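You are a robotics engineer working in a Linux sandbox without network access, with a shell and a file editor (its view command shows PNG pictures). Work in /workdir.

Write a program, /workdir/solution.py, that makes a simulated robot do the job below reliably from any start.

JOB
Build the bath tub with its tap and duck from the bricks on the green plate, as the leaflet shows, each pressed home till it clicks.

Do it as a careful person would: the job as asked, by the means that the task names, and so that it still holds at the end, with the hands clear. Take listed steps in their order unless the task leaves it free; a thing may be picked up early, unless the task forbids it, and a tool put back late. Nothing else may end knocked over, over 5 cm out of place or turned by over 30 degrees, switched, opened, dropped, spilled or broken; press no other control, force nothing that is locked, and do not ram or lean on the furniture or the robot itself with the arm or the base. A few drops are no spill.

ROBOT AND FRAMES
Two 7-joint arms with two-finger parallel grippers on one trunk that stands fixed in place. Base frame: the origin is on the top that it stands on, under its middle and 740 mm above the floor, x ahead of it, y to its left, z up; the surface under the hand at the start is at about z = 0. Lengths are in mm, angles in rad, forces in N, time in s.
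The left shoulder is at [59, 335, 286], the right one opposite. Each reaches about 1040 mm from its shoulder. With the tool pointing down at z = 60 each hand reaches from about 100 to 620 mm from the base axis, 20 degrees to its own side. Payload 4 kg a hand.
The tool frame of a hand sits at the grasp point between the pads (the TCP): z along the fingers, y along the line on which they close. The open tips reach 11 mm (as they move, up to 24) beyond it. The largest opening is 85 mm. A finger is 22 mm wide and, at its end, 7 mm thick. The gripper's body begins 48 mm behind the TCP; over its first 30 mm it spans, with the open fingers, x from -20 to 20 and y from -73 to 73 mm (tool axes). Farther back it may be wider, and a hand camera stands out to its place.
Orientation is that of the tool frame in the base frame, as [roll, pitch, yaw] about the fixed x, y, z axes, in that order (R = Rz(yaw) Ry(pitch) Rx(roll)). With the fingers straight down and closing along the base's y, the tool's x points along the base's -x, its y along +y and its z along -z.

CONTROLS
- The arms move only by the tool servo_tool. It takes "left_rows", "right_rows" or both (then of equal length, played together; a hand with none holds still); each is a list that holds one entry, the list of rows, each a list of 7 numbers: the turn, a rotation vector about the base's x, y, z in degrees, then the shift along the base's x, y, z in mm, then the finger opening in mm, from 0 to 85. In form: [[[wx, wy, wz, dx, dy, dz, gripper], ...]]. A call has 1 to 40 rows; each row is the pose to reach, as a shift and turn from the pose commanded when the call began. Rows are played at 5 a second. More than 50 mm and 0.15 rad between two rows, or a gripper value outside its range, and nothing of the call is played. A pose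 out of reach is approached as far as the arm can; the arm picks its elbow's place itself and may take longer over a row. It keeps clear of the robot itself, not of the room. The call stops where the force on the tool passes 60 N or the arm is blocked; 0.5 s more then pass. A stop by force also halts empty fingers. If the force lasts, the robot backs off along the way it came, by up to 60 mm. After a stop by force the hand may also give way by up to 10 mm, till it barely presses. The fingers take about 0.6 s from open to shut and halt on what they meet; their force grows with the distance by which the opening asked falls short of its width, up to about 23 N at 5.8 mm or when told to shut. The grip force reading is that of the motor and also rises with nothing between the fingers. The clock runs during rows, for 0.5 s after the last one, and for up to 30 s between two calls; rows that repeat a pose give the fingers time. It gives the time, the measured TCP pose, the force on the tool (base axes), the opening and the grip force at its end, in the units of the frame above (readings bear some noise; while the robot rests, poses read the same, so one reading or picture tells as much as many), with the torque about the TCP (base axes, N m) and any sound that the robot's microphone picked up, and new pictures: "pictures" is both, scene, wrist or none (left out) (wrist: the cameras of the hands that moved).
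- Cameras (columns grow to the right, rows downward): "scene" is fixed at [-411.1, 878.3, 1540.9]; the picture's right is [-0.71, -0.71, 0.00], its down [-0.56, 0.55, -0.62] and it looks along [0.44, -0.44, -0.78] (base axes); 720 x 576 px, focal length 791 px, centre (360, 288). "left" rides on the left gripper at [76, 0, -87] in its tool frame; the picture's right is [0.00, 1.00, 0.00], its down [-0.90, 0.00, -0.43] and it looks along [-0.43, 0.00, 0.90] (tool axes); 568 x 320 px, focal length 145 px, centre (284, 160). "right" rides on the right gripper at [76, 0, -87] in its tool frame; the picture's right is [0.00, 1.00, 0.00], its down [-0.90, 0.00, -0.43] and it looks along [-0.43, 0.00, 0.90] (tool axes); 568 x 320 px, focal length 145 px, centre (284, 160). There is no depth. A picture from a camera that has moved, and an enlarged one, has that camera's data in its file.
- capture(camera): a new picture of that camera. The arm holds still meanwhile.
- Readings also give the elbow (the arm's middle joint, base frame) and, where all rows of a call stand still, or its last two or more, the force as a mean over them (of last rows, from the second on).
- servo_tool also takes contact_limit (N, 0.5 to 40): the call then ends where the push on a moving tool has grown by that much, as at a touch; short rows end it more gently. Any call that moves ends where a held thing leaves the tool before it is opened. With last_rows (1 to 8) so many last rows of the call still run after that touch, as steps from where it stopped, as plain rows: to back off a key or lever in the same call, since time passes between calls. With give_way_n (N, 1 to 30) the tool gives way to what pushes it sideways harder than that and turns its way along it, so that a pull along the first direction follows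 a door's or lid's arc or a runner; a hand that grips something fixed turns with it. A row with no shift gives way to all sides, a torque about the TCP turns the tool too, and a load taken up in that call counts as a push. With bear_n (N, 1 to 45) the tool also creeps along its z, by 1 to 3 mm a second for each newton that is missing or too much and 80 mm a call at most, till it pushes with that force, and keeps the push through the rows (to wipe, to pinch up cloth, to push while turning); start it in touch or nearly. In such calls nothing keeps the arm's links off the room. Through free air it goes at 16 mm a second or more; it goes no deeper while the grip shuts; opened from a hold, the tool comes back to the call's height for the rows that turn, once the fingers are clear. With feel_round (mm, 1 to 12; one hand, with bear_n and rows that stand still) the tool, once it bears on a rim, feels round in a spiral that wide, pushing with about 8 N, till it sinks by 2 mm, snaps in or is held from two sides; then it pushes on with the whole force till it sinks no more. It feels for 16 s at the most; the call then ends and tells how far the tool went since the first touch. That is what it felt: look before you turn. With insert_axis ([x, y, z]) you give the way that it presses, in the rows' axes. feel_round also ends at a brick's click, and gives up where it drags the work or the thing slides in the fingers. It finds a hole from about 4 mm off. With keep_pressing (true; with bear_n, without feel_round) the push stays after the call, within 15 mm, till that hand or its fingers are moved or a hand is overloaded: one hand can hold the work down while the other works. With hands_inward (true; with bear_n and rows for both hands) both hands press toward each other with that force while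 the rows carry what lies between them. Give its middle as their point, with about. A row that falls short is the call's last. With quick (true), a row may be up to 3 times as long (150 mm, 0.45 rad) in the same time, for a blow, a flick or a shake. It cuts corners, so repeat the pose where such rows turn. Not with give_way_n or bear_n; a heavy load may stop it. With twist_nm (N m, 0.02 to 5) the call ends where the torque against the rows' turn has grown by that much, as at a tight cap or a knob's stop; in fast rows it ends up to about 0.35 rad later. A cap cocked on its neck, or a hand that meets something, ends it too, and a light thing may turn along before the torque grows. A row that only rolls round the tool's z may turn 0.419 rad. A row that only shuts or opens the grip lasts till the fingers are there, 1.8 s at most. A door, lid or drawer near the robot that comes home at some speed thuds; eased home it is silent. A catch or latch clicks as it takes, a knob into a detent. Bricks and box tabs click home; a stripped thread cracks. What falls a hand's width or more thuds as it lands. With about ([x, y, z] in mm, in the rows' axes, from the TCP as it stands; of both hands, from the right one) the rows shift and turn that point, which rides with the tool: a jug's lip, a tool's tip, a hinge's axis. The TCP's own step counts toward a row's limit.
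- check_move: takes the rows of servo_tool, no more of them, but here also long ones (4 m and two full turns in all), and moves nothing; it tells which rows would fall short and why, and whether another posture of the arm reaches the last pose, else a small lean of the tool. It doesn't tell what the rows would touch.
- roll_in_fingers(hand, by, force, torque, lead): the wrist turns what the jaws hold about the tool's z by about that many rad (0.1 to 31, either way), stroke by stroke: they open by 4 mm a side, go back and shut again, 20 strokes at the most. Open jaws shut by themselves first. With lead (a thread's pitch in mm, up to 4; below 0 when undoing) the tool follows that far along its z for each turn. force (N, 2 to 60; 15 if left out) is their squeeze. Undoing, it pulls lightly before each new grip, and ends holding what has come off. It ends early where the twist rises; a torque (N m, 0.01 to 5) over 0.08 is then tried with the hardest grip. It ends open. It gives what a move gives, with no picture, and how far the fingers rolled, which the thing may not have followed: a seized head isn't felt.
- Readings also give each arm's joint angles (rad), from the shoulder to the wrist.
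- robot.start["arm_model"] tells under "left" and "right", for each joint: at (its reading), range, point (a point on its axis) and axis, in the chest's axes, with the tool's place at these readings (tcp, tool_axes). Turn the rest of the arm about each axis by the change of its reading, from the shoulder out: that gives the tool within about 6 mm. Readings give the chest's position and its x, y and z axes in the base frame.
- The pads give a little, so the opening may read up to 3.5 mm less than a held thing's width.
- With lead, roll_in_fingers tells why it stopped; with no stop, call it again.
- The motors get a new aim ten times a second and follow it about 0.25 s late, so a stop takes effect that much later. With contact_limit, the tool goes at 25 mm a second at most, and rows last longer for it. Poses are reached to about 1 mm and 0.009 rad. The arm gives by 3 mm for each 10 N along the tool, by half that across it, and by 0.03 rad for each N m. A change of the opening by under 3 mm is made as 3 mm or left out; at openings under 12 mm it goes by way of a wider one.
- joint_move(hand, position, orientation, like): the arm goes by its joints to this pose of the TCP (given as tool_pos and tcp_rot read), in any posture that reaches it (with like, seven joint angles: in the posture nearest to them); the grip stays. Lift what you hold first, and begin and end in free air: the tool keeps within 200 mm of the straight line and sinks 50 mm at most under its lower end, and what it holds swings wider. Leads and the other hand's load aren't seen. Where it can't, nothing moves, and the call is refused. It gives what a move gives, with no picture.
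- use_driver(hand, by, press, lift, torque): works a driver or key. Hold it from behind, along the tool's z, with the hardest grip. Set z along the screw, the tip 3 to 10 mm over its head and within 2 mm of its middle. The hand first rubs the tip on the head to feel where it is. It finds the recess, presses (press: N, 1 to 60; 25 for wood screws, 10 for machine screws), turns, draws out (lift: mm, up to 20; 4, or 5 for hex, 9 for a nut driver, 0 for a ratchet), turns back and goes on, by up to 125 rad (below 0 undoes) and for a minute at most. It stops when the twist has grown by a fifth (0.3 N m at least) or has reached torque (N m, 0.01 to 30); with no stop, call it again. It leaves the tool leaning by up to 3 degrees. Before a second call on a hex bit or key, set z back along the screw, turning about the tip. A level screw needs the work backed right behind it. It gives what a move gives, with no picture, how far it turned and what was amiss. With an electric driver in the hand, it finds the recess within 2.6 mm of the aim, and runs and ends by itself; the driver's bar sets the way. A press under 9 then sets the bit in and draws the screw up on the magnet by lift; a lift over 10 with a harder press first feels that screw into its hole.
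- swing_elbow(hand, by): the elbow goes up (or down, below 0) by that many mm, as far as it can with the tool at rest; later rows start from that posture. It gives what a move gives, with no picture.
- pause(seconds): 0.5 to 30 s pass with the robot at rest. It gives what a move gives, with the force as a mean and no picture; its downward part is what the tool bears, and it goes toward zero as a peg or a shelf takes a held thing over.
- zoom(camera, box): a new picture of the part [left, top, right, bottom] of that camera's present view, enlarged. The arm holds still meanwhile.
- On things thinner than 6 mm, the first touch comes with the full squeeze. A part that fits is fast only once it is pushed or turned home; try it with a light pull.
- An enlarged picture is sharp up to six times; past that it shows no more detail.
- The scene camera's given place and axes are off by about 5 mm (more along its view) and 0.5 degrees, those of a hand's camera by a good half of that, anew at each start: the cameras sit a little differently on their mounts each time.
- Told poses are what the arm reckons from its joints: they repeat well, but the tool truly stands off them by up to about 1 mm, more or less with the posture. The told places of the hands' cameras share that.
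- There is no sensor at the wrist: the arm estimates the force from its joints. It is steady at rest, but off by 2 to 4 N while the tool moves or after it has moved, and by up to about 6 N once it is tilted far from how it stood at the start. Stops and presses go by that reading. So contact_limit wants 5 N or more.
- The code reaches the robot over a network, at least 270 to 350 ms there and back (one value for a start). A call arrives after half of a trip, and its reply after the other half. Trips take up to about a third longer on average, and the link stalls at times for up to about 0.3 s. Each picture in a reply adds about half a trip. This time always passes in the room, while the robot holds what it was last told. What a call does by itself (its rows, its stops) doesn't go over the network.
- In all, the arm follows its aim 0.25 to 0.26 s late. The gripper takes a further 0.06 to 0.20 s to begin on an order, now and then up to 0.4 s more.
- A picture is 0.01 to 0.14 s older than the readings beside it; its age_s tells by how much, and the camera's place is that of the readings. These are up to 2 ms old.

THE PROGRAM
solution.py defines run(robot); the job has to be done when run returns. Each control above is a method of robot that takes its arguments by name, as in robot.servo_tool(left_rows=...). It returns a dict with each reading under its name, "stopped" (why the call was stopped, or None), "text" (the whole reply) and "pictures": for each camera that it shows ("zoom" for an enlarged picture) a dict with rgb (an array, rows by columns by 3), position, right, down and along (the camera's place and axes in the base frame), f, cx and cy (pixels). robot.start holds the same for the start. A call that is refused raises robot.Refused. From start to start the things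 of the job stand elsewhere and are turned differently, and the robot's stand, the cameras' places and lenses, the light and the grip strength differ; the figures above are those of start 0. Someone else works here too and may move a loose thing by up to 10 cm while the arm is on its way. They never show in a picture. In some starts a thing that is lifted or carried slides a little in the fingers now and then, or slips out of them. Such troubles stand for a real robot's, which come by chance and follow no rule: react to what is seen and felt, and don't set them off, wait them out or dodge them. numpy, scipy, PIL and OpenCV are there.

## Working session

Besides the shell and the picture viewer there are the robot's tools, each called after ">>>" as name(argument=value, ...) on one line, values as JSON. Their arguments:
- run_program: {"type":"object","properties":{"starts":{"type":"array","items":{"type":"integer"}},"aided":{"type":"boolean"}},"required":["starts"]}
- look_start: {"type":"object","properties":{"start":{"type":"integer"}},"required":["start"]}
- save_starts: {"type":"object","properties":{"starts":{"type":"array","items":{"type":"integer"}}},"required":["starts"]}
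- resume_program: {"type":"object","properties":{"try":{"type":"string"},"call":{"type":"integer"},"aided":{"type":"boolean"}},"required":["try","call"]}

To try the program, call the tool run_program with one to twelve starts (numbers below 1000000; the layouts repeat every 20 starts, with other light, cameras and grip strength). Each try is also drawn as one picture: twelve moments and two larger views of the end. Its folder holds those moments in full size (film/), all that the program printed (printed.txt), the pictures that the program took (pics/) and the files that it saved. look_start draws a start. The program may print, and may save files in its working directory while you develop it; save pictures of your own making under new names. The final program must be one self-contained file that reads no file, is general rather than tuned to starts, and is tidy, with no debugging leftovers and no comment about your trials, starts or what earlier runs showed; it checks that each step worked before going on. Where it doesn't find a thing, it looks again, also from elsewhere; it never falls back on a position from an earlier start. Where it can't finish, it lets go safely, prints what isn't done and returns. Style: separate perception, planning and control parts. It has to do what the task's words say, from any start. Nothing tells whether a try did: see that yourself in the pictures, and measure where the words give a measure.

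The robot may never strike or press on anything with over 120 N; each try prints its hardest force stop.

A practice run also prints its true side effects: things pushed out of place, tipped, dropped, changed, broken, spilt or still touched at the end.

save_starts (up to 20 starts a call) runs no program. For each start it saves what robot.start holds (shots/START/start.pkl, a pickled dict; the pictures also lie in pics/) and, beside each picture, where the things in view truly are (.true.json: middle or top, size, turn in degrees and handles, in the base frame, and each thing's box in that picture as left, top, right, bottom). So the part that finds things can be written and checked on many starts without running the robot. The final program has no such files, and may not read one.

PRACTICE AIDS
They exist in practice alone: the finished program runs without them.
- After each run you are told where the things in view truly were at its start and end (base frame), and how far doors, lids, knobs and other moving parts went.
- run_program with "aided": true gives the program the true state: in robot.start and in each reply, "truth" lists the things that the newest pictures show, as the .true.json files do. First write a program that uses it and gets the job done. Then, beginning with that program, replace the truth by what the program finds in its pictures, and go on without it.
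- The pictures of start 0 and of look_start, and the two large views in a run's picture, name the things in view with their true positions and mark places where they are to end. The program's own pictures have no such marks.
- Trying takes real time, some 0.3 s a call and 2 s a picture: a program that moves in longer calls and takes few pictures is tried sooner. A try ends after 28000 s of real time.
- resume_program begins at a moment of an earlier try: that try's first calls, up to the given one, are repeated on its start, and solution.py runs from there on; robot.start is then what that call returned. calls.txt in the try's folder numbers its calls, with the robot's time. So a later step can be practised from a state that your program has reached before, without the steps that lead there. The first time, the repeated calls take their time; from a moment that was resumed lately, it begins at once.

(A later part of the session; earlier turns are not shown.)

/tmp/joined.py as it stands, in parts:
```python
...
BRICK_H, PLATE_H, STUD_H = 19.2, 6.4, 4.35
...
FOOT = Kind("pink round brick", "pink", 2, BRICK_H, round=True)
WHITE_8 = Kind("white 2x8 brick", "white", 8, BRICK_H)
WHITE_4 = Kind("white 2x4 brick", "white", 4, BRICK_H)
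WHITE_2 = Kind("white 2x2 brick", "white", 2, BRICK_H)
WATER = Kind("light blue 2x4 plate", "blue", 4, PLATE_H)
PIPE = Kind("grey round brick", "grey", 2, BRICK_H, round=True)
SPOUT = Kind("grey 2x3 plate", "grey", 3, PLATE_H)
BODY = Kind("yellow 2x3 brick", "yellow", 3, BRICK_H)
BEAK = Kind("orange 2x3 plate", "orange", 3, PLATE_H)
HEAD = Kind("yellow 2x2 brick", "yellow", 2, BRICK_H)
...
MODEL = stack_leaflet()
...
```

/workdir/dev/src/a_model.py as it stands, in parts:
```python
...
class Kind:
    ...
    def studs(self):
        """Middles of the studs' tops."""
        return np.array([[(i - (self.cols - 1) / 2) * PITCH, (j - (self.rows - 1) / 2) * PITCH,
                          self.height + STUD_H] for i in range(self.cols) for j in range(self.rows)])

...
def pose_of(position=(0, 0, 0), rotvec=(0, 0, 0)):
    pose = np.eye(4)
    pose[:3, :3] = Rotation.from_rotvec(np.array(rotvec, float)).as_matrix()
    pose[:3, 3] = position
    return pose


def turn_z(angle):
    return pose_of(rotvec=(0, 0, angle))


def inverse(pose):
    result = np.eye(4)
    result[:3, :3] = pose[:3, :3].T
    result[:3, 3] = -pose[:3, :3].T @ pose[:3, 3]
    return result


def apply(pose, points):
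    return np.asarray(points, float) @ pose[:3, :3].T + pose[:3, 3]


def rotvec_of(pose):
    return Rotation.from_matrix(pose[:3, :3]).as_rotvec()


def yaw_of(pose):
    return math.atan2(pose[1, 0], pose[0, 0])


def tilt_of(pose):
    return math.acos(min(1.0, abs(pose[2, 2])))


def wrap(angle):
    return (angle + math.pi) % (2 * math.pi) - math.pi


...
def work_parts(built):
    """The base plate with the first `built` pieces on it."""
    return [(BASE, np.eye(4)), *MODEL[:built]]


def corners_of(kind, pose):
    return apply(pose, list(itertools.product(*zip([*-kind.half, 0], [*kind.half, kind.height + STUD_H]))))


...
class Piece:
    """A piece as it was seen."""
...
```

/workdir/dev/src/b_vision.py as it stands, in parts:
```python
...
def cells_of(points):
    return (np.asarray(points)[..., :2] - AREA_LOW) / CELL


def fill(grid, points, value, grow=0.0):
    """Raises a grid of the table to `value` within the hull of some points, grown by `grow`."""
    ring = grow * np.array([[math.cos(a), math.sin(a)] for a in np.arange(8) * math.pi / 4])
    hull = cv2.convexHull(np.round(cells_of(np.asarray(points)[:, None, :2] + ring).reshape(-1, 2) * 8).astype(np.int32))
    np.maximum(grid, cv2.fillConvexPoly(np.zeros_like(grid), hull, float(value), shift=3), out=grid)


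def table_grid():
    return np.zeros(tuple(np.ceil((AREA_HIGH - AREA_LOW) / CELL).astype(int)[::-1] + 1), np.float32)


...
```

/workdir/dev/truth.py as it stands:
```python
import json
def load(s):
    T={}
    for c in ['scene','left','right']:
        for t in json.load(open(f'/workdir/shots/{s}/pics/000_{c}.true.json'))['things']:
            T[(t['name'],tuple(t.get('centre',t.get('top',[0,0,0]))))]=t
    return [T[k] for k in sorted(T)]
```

```bash
cd /workdir; cat > dev/src/c_plan.py <<'E'
# ======================================================================================
# Planning
# ======================================================================================

BOARD_H = 6.0
LOOSE_H = 32.0                # nothing that lies loose on the table reaches higher
FINGER_HALF = 11.0
HOVER = 50.0                  # a hand looks at a piece from this far above its grasp
TOOL_DOWN = pose_of(rotvec=(math.pi, 0, 0))


def raised(pose, height):
    return pose_of((0, 0, height)) @ pose


def upright(pose):
    return pose_of(pose[:3, 3], (0, 0, yaw_of(pose)))


def gap_between(a, b):
    """The distance and the angle between two poses."""
    return np.linalg.norm(a[:3, 3] - b[:3, 3]), np.linalg.norm(rotvec_of(inverse(a) @ b))


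def nearest_turn(kind, pose, like):
    return min((pose @ turn_z(turn) for turn in kind.turns), key=lambda other: gap_between(other, like)[1])


def straight(start, goal, step, turn_step=0.12):
    """Poses on the straight way to `goal`, without the start."""
    distance, angle = gap_between(start, goal)
    count = max(1, math.ceil(max(distance / step, angle / turn_step)))
    shift, turn = goal[:3, 3] - start[:3, 3], rotvec_of(inverse(start) @ goal)
    return [pose_of(shift * k / count) @ start @ pose_of(rotvec=turn * k / count) for k in range(1, count + 1)]


def tip_reach(opening):
    """How far the fingertips stand beyond the TCP. They swing on an arc."""
    return math.sqrt(57 ** 2 - (opening / 2 - 6.3) ** 2) - 32.95


def hand_boxes(opening):
    """The hand as boxes (low corner, high corner) in the tool frame, from the fingertips back."""
    tip, gap = tip_reach(opening), opening / 2
    finger = [((-FINGER_HALF, gap, tip - 14), (FINGER_HALF, gap + 8, tip)),
              ((-FINGER_HALF, gap, -20), (FINGER_HALF, gap + 12, tip - 14)),
              ((-15, gap + 3, -45), (15, gap + 35, tip - 22)),
              ((-20, gap - 4, -70), (20, 75, -22))]
    boxes = [box for low, high in finger
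             for box in ((low, high), ((low[0], -high[1], low[2]), (high[0], -low[1], high[2])))]
    body, wrist, camera = ((-22, -45, -90), (22, 45, -48)), ((-45, -45, -330), (45, 45, -80)), ((50, -45, -120), (100, 45, -72))
    return np.array([*boxes, body, wrist, camera], float)


def skin(low, high, step):
    """Points on the faces of a box."""
    axes = [np.linspace(a, b, math.ceil((b - a) / step) + 1) for a, b in zip(low, high)]
    points = np.array(list(itertools.product(*axes)))
    return points[np.any((points == low) | (points == high), axis=1)]


@lru_cache(maxsize=None)
def hand_points(opening):
    """Points round the hand, in the tool frame: close on the fingers, with a margin farther back."""
    boxes = hand_boxes(opening)
    return np.vstack([*(skin(low, high, 4) for low, high in boxes[:4]),
                      *(skin(low - 1, high + 1, 9) for low, high in boxes[4:6]),
                      *(skin(low - 5, high + 5, 18) for low, high in boxes[6:])])


def footprint(kind, margin=0.0):
    """Points all over a piece's underside."""
    half = kind.half + margin
    points = skin([*-half, 0], [*half, 0], 4)
    return points[np.linalg.norm(points, axis=1) <= half[0] + 1] if kind.round else points


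def heights_at(heights, points):
    cells = np.clip(np.round(cells_of(points)).astype(int), 0, np.array(heights.shape[::-1]) - 1)
    return heights[cells[..., 1], cells[..., 0]]


def clearance(heights, pose, points):
    """The least height of some points over what is under them."""
    points = apply(pose, points)
    return float((points[:, 2] - heights_at(heights, points)).min())


def add_piece(heights, kind, pose, grow):
    corners = corners_of(kind, pose)
    top = corners[:, 2].max()
    if kind.round:
        corners = apply(pose, [[kind.half[0] * math.cos(a), kind.half[0] * math.sin(a), z]
                               for a in np.arange(16) * math.pi / 8 for z in (0, kind.height)])
    fill(heights, corners, top, grow)


class World:
    """What is known of the table: the fixed things, the loose pieces, and the work on its base plate."""

    def __init__(self):
        self.board = None
        self.fixed = table_grid()
        self.pieces = []
        self.work = None
        self.built = 0
        self.refused = []         # tool poses that were tried and could not be reached

    @property
    def target(self):
        """The pose that the next piece is to get."""
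        return self.work @ MODEL[self.built][1]

    @property
    def top(self):
        return max(corners_of(kind, self.work @ place)[:, 2].max() for kind, place in work_parts(self.built))

    def set_fixed(self, board, backdrop, shoulders):
        self.board, self.fixed = board, backdrop.copy()
        if board is not None:
            fill(self.fixed, board, BOARD_H)
        for shoulder in shoulders:
            fill(self.fixed, [shoulder], shoulder[2] + 60, grow=52)

    def heights(self, without=None, grow=1.0, grow_work=1.0):
        heights = self.fixed.copy()
        for piece in self.pieces:
            if piece is not without:
                add_piece(heights, piece.kind, piece.pose, grow)
        if self.work is not None:
            for kind, place in work_parts(self.built):
                add_piece(heights, kind, self.work @ place, grow_work)
        return heights

    def travel_heights(self):
        """Heights to pass over, with room for things that may have been moved since they were seen."""
        return np.maximum(self.heights(grow=10, grow_work=35), LOOSE_H)

    def settled(self, piece, eye):
        """A piece seen from afar, slid along the sight line until it rests on the table or the board."""
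        pose = upright(piece.pose) if tilt_of(piece.pose) < 0.08 else piece.pose
        sink = clearance(np.minimum(self.fixed, BOARD_H), pose, footprint(piece.kind, -4))
        sight = pose[:3, 3] - eye
        return Piece(piece.kind, pose_of(-sink * sight / sight[2]) @ pose if sink < 7 else pose, piece.score)

    def note(self, piece):
        """Takes in a piece that was seen, in place of any known one that it overlaps."""
        self.pieces = [other for other in self.pieces if not overlapping(piece, other)] + [piece]

    def margin_on_board(self, point):
        if self.board is None:
            return math.inf
        return cv2.pointPolygonTest(self.board.astype(np.float32), (float(point[0]), float(point[1])), True)


def overlapping(a, b):
    """Whether two pieces claim the same room."""
    return any(np.all(np.abs(apply(inverse(first.pose), second.middle) - [0, 0, first.kind.height / 2])
                      < [*first.kind.half + 6, first.kind.height / 2 + 8]) for first, second in ((a, b), (b, a)))


@lru_cache(maxsize=None)
def joints_of(index):
    """For each piece that a piece of the model sits on: the first and last stud column they share, along its x."""
    kind, place = MODEL[index]
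    joints = []
    for other, below in work_parts(index):
        shared = [x for x in np.unique(kind.studs[:, 0]) if abs(place[0, 3] + x - below[0, 3]) < other.half[0]]
        if shared and abs(below[2, 3] + other.height - place[2, 3]) < 0.1:
            joints.append((min(shared), max(shared)))
    return joints


def bearing_middle(index):
    """Where along a piece a push bears evenly on the studs under it."""
    return (np.min(joints_of(index)) + np.max(joints_of(index))) / 2


def free_side(index):
    """The way along x (1 or -1) that leads a piece away from a neighbour on its own level; 0 if it has none."""
    kind, place = MODEL[index]
    for other, beside in MODEL[:index]:
        apart = place[0, 3] - beside[0, 3]
        if abs(apart) < kind.half[0] + other.half[0] + 1 and beside[2, 3] + other.height > place[2, 3] + 0.1:
            return math.copysign(1, apart)
    return 0


class Reach:
    """What an arm can reach, from the robot's model of it."""

    MOST_ROLL = 2.45

    def __init__(self, start, side):
        model = start["arm_model"][side]
        points = np.array(start["chest position"]) + np.array(model["point"]) @ np.array(start["chest axes"])
        self.shoulder = np.array([*points[0][:2], points[1][2]])
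        self.hand_length = math.dist(model["tcp"], model["point"][5])
        upper, fore = math.dist(points[1], points[3]), math.dist(points[3], points[5])
        far, near = (math.sqrt(upper ** 2 + fore ** 2 + 2 * upper * fore * math.cos(bend)) for bend in model["range"][3])
        self.near, self.far = near + 16, far - 16
        self.roll_sense = -np.sign(np.dot(model["axis"][6], model["tool_axes"][2]))

    def wrist(self, pose):
        """The wrist as seen from the shoulder: radius, bearing and height."""
        x, y, z = pose[:3, 3] - self.hand_length * pose[:3, 2] - self.shoulder
        return np.array([math.hypot(x, y), math.atan2(y, x), z])

    def roll(self, pose):
        """How far the hand's camera is turned from facing away from the shoulder."""
        return wrap(yaw_of(pose) - self.wrist(pose)[1])

    def strain(self, *poses):
        """A cost for the worst of some tool poses; infinite if one is out of reach."""
        worst = 0.0
        for pose in poses:
            radius, _, height = self.wrist(pose)
            span, roll = math.hypot(radius, height), abs(self.roll(pose))
            spare = min(span - self.near, self.far - span, radius - 150)
            if spare < 0 or roll > self.MOST_ROLL:
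                return math.inf
            worst = max(worst, 2 * math.exp(-spare / 25) + (roll / 2) ** 4)
        return worst


def route(arm, goal, heights, load=None):
    """Poses that take a hand to `goal`: round its shoulder, and over all that stands between.

    `load` are points on a held piece, in the tool frame. A load is carried low.
    """
    reach, ends = arm.reach, (arm.pose, goal)
    last_joint = reach.roll_sense * arm.joints[6]
    rolls = last_joint + wrap(reach.roll(arm.pose) - last_joint), reach.roll(goal)
    leans = [rotvec_of(turn_z(-yaw_of(pose)) @ pose @ TOOL_DOWN) for pose in ends]
    first, last = (np.array([*reach.wrist(pose), roll, *lean]) for pose, roll, lean in zip(ends, rolls, leans))
    points = hand_points(round(arm.opening))
    if load is not None:
        points = np.vstack([points, load])
    sweep = (gap_between(*ends)[0] + 60 * abs(last[3] - first[3]))
    shares = np.linspace(0, 1, math.ceil(sweep / 8) + 2)
    poses, needs = [], []
    for share in shares:
        radius, bearing, height, roll, *lean = first + share * (last - first)
        pose = turn_z(bearing + roll) @ pose_of(rotvec=lean) @ TOOL_DOWN
        pose[:3, 3] = reach.shoulder + [radius * math.cos(bearing), radius * math.sin(bearing), height] + reach.hand_length * pose[:3, 2]
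        crowded = math.sqrt(max(0.0, reach.near ** 2 - radius ** 2)) - height if radius < reach.near else -math.inf
        spare = min(clearance(heights, pose, points) - 14, -crowded)
        low = min(end[2, 3] for end in ends) if load is not None and 0 < share < 1 else pose[2, 3]
        poses.append(pose)
        needs.append(max(low, pose[2, 3] - spare))
    apart = np.abs(shares[:, None] - shares) * sweep
    levels = (np.array(needs) - 1.2 * np.maximum(apart - 20, 0)).max(axis=1)
    return thinned([arm.pose, *(raised(pose, level - pose[2, 3]) for pose, level in zip(poses, levels)), goal])


def thinned(poses, step=32.0, turn_step=0.13):
    """Evenly spaced poses along a path, one to a row. Its first and last legs are kept, with a halt at their corners."""
    rows = straight(poses[0], poses[1], step * 0.6) + [poses[1]] * bool(gap_between(poses[0], poses[1])[0] > 5)
    fine = [pose for a, b in zip(poses[1:-2], poses[2:-1]) for pose in straight(a, b, step / 4, turn_step / 4)]
    for pose, following in zip(fine, fine[1:]):
        distance, angle = gap_between(rows[-1], following)
        if distance > step or angle > turn_step:
            rows.append(pose)
    return rows + [poses[-2]] * (1 + bool(gap_between(poses[-2], poses[-1])[0] > 5)) + straight(poses[-2], poses[-1], step * 0.5)


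@dataclass(eq=False)
class Grasp:
    """A way to take a piece."""
    arm: object
    piece: Piece
    tool: np.ndarray      # the tool's pose when the fingers shut
    hold: np.ndarray      # the piece's pose in the tool frame
    width: float
    opening: float
    direct: bool          # the piece can be built in from this hold

    @property
    def hover(self):
        return raised(self.entry, HOVER - 24)

    @property
    def entry(self):
        """The pose from which the fingers slide down along the piece's sides."""
        return pose_of(24 * self.piece.pose[:3, 2]) @ self.tool


@lru_cache(maxsize=None)
def ways_to_hold(kind, middle, plain):
    """Tool poses in a piece's frame, as (cost, pose, width between the pads).

    Plain ones stand square over the piece near `middle`, as it has to be held to be pressed home.
    """
    tips = [(0, 1.3), (0.4, 2.1), (1.2, 2.9), (2.5, 3.6)] if kind.height < BRICK_H else [(0, 8), (0.6, 11), (2, 13.5)]
    leans = [0] if plain else [0, *(sign * lean for lean in (0.15, 0.3, 0.45, 0.6, 0.75) for sign in (1, -1))]
    ways = []
    for spin in np.arange(16 if kind.round else 4) * (math.pi / 8 if kind.round else math.pi / 2):
        endwise = kind.cols != kind.rows and abs(math.sin(spin)) > 0.5
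        width = 2 * kind.half[0 if endwise else 1]
        if endwise and (plain or width > 70):
            continue
        room = 4 if plain or kind.round else kind.half[1 if endwise else 0] - 8
        shifts = sorted({0, room, -room, room / 2, -room / 2})
        for lean, shift, (cost, tip) in itertools.product(leans, shifts, tips):
            if lean and kind.height == BRICK_H:
                tip = max(2.0, tip - 14 * abs(lean))
            pose = (pose_of((middle if plain else 0, 0, tip + FINGER_HALF * abs(math.sin(lean))), (0, 0, spin))
                    @ pose_of((shift, 0, 0), (0, lean, 0)) @ pose_of((0, 0, tip_reach(width))) @ TOOL_DOWN)
            cost += 4 * abs(lean) + abs(shift) * (0.5 if plain else 0.1) + endwise + 0.8 * abs(math.sin(2 * spin))
            ways.append((cost, pose, width))
    return ways


def placing_strain(world, arm, hold, heights):
    """The cost of building in the next piece from a hold; infinite if it can't be done."""
    tool = world.target @ inverse(hold)
    strain = arm.reach.strain(tool, raised(tool, world.top + 30 - world.target[2, 3]))
    return strain if strain < math.inf and clearance(heights, tool, hand_points(40)) > 1.5 else math.inf


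def best_grasp(world, arms, pieces, plain, for_building=True):
    """The best way to take one of some pieces, or None."""
    options = []
    work_heights = world.heights(without=pieces[0] if len(pieces) == 1 else None)
    for piece, arm in itertools.product(pieces, arms):
        for cost, way, width in ways_to_hold(piece.kind, bearing_middle(world.built) if plain else 0.0, plain):
            if plain and for_building:
                cost += placing_strain(world, arm, inverse(way), work_heights)
            for turn in piece.kind.turns if plain else [0]:
                tool = piece.pose @ turn_z(turn) @ way
                total = cost + arm.reach.strain(tool, raised(tool, HOVER)) if cost < math.inf else cost
                if total < math.inf:
                    distance, angle = gap_between(arm.pose, raised(tool, HOVER))
                    total += 0.3 * min(distance / 40, 1) + distance / 500 + 0.35 * angle
                    options += [(total + extra, Grasp(arm, piece, tool, inverse(way), width, round(width + gap), plain))
                                for extra, gap in ((0, 14), (0.5, 9), (1.5, 5.5))]
    heights = {piece: world.heights(without=piece) for piece in pieces}
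    for _, grasp in sorted(options, key=lambda option: option[0]):
        poses = [(grasp.tool, grasp.opening), (grasp.tool, round(grasp.width) + 3), (grasp.entry, grasp.opening)]
        if (all(clearance(heights[grasp.piece], pose, hand_points(opening)) > 0.5 for pose, opening in poses)
                and not any(np.all(np.less(gap_between(grasp.tool, other), (8, 0.12))) for other in world.refused)):
            return grasp
    return None


def plan_grasp(world, arms):
    """A grasp for the next piece. If it can't be built in from where it lies, one to move it, or a neighbour."""
    wanted = [piece for piece in world.pieces if piece.kind is MODEL[world.built][0]]
    grasp = best_grasp(world, arms, wanted, True) or best_grasp(world, arms, wanted, False)
    neighbours = [other for other in world.pieces if other not in wanted
                  and any(math.dist(other.middle, piece.middle) < other.kind.half[0] + piece.kind.half[0] + 35 for piece in wanted)]
    return grasp or (best_grasp(world, arms, neighbours, False) if neighbours else None)


def plan_set_down(world, arms, arm, kind, hold, width):
    """A pose on a free, level spot for a held piece, if possible one from which it can be built in."""
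    heights, here = world.heights(grow=6, grow_work=12), arm.pose @ hold
    wanted = kind is MODEL[world.built][0]

    def remoteness(spot):
        spans = [math.dist(spot, other.reach.shoulder[:2]) for other in arms]
        return math.dist(spot, here[:2, 3]) + 5 * sum(max(0, 290 - span, span - 640) for span in spans)

    under, fallback, tried = footprint(kind, 12), None, 0
    for spot in sorted(itertools.product(range(150, 490, 20), range(-440, 460, 20)), key=remoteness):
        level = float(heights_at(heights, spot))
        for turn in sorted(np.arange(-6, 6) * math.pi / 6, key=abs) if level <= BOARD_H else ():
            pose = pose_of((*spot, level), (0, 0, yaw_of(here) + turn))
            tool = pose @ inverse(hold)
            if (np.any(heights_at(heights, apply(pose, under)) != level) or arm.reach.strain(tool, raised(tool, HOVER)) > 1.5
                    or clearance(heights, raised(tool, 2), hand_points(round(width + 10))) < 0):
                continue
            if not wanted or best_grasp(world, arms, [Piece(kind, pose)], True):
                return pose
            fallback, tried = pose if fallback is None else fallback, tried + 1
            if tried > 60:
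                return fallback
    return fallback


E
cat > /tmp/t_plan.py <<'E'
exec(open('/workdir/dev/lib.py').read())
import pickle,time
from truth import load
NAMES={'pink round':FOOT,'white two-by-eight':WHITE_8,'white two-by-four':WHITE_4,'white two-by-two':WHITE_2,'light blue':WATER,'grey round':PIPE,'grey two-by-three':SPOUT,'yellow two-by-three':BODY,'orange':BEAK,'yellow two-by-two':HEAD}
class A:
    def __init__(s,st,side):
        s.side=side; s.reach=Reach(st,side); s.pose=pose_of((250,560 if side=='left' else -560,330))@turn_z(0.8 if side=='left' else -0.8)@TOOL_DOWN; s.joints=np.zeros(7); s.opening=46
for s in range(20):
    st=pickle.load(open(f'/workdir/shots/{s}/start.pkl','rb')); arms=[A(st,'left'),A(st,'right')]
    w=World(); T=load(s); bd=table_grid()
    for t in T:
        if 'leaflet' in t['name']:
            x0=t['centre'][0]-96
            for k in range(0,140,2): fill(bd,[[x0+k,95],[x0+k,640],[800,640],[800,95]],min(275,10+2*k))
        if 'green' in t['name']: w.work=pose_of((*t['centre'][:2],6),(0,0,math.radians(t['yaw'])))
        for n,k in NAMES.items():
            if t['name'].startswith(n): w.pieces.append(Piece(k,pose_of((*t['centre'][:2],0.0),(0,0,math.radians(t['yaw'])))))
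    w.set_fixed(None,bd,[a.reach.shoulder for a in arms])
    out=[]; t0=time.time()
    while w.built<14:
        g=plan_grasp(w,arms)
        if g is None: out.append('NONE'); w.built+=1; continue
        r=route(g.arm,g.hover,w.travel_heights())
        w.pieces.remove(g.piece)
        tag=g.arm.side[0].upper()+('' if g.opening==46 else str(g.opening))
        if g.direct: w.built+=1; out.append(tag)
        else:
            g.arm.pose=g.hover
            p=plan_set_down(w,arms,g.arm,g.piece.kind,g.hold,g.width)
            out.append(f"[{tag} lean{math.degrees(tilt_of(g.tool)):.0f} {g.piece.kind.name} {g.piece.pose[:2,3].round().astype(int).tolist()}->{p[:2,3].round().astype(int).tolist()}]")
            w.pieces.append(Piece(g.piece.kind,p))
            g.arm.__init__(st,g.arm.side)
        if len(out)>30: break
    print(s,f'{time.time()-t0:.1f}s',' '.join(out))
E
python /tmp/t_plan.py
```

```text
0 2.6s L R R R L R R [L78 lean17 light blue 2x4 plate [484, 364]->[390, 220]] L R L R L L R
1 2.6s L L R L R R R [L lean17 light blue 2x4 plate [475, 465]->[350, 240]] L L R [L lean34 grey 2x3 plate [172, 437]->[350, 240]] L L L R
2 2.5s L R R R L L L L R L [R62 lean0 grey 2x3 plate [169, 277]->[330, 220]] L L L R
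3 2.3s L L R R L R L L R L R R L R
4 3.1s L [L lean17 pink round brick [280, 424]->[350, 260]] L R L L [R lean26 white 2x4 brick [217, -408]->[350, -240]] R L R R R R R L R
5 2.4s L R R L L L L L R L [L lean34 grey 2x3 plate [172, 424]->[350, 240]] L L L R
6 3.4s L R R L L L L R R [R lean9 grey round brick [303, -367]->[350, -240]] R [R lean17 grey 2x3 plate [158, 315]->[330, 220]] L L L L
7 2.8s L L R R L R L [L78 lean0 light blue 2x4 plate [184, -314]->[330, -220]] R R R [L lean43 grey 2x3 plate [170, 330]->[330, 220]] L L R R
8 3.2s L L R L L L L L L [R lean17 grey round brick [297, -361]->[350, -240]] R [L lean43 grey 2x3 plate [161, 288]->[330, 220]] L L L R
9 2.9s L L R L R L R [L78 lean9 light blue 2x4 plate [430, 368]->[350, 240]] L R L [R62 lean0 grey 2x3 plate [160, 376]->[330, 220]] L [L lean17 yellow 2x3 brick [274, 441]->[350, 240]] L [L lean17 orange 2x3 plate [165, -348]->[330, -220]] R NONE
10 3.8s L L R R L L L [L78 lean9 light blue 2x4 plate [469, 319]->[410, 200]] L L [R lean17 grey round brick [237, -421]->[350, -240]] R [R62 lean9 grey 2x3 plate [160, 348]->[330, 220]] L L L R
11 2.6s L L R L L L L [R lean26 light blue 2x4 plate [292, -128]->[310, -140]] R R L R L R R
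12 2.5s L R R R L L L L R L [L lean17 grey 2x3 plate [192, 483]->[350, 240]] L [L lean17 yellow 2x3 brick [271, 380]->[350, 240]] L R R
13 2.5s L L R L L [R lean17 white 2x4 brick [265, -374]->[350, -220]] R R [L lean9 light blue 2x4 plate [468, 355]->[390, 220]] L R L R L L NONE
14 3.5s L L R R L L L R L [R lean26 grey round brick [203, -406]->[350, -240]] R [R62 lean0 grey 2x3 plate [160, 285]->[330, 220]] L [L lean26 yellow 2x3 brick [268, 421]->[350, 240]] L L R
15 4.1s L [L lean17 pink round brick [266, 410]->[350, 260]] L R L L L L L R [R lean17 grey round brick [282, -370]->[350, -240]] R R L [R62 lean26 orange 2x3 plate [200, -415]->[350, -240]] R L
16 3.0s L L R L L L L L R L [R62 lean0 grey 2x3 plate [160, 355]->[330, 220]] L [L lean17 yellow 2x3 brick [243, 413]->[350, 240]] L [R lean43 orange 2x3 plate [161, -421]->[350, -240]] R R
17 3.0s L L R L41 L [R78 lean9 white 2x4 brick [304, -367]->[350, -240]] R L [L lean26 light blue 2x4 plate [476, 317]->[410, 200]] L R R [R62 lean0 grey 2x3 plate [176, 296]->[330, 220]] L L L L
18 1.9s L L R L L [R lean17 white 2x4 brick [275, -404]->[350, -240]] R L L R NONE R L L R
19 1.7s L L R L R L L L R NONE R L L R
```

```bash
cd /workdir; python - <<'E'
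import sys,math; sys.path.insert(0,'dev')
from truth import load
for s,n in ((9,'yellow two-by-two'),(13,'yellow two-by-two'),(18,'grey round'),(19,'grey round'),(0,'light blue'),(1,'light blue'),(10,'light blue'),(11,'light blue'),(17,'light blue')):
    T=load(s); L=[t for t in T if 'leaflet' in t['name']][0]; G=[t for t in T if 'green' in t['name']][0]
    print(s,'leaflet',L['centre'],L['yaw'],'plate',G['centre'],G['yaw'],[(t['centre'],t['yaw'],t['tilt'],round(math.dist(t['centre'][:2],(60,330))),round(math.dist(t['centre'][:2],(60,-330)))) for t in T if t['name'].startswith(n)])
E
```

```text
9 leaflet [576.0, 409.0, 133.0] -90.0 plate [244.0, 30.0, 11.0] -27.0 []
13 leaflet [625.0, 309.0, 133.0] -91.0 plate [358.0, 15.0, 11.0] 88.0 []
18 leaflet [621.0, 322.0, 133.0] -89.0 plate [272.0, 69.0, 11.0] -8.0 [([254.0, 161.0, 18.0], 100.0, 0, 257, 528)]Traceback (most recent call last):
  File "<stdin>", line 4, in <module>
IndexError: list index out of range
```

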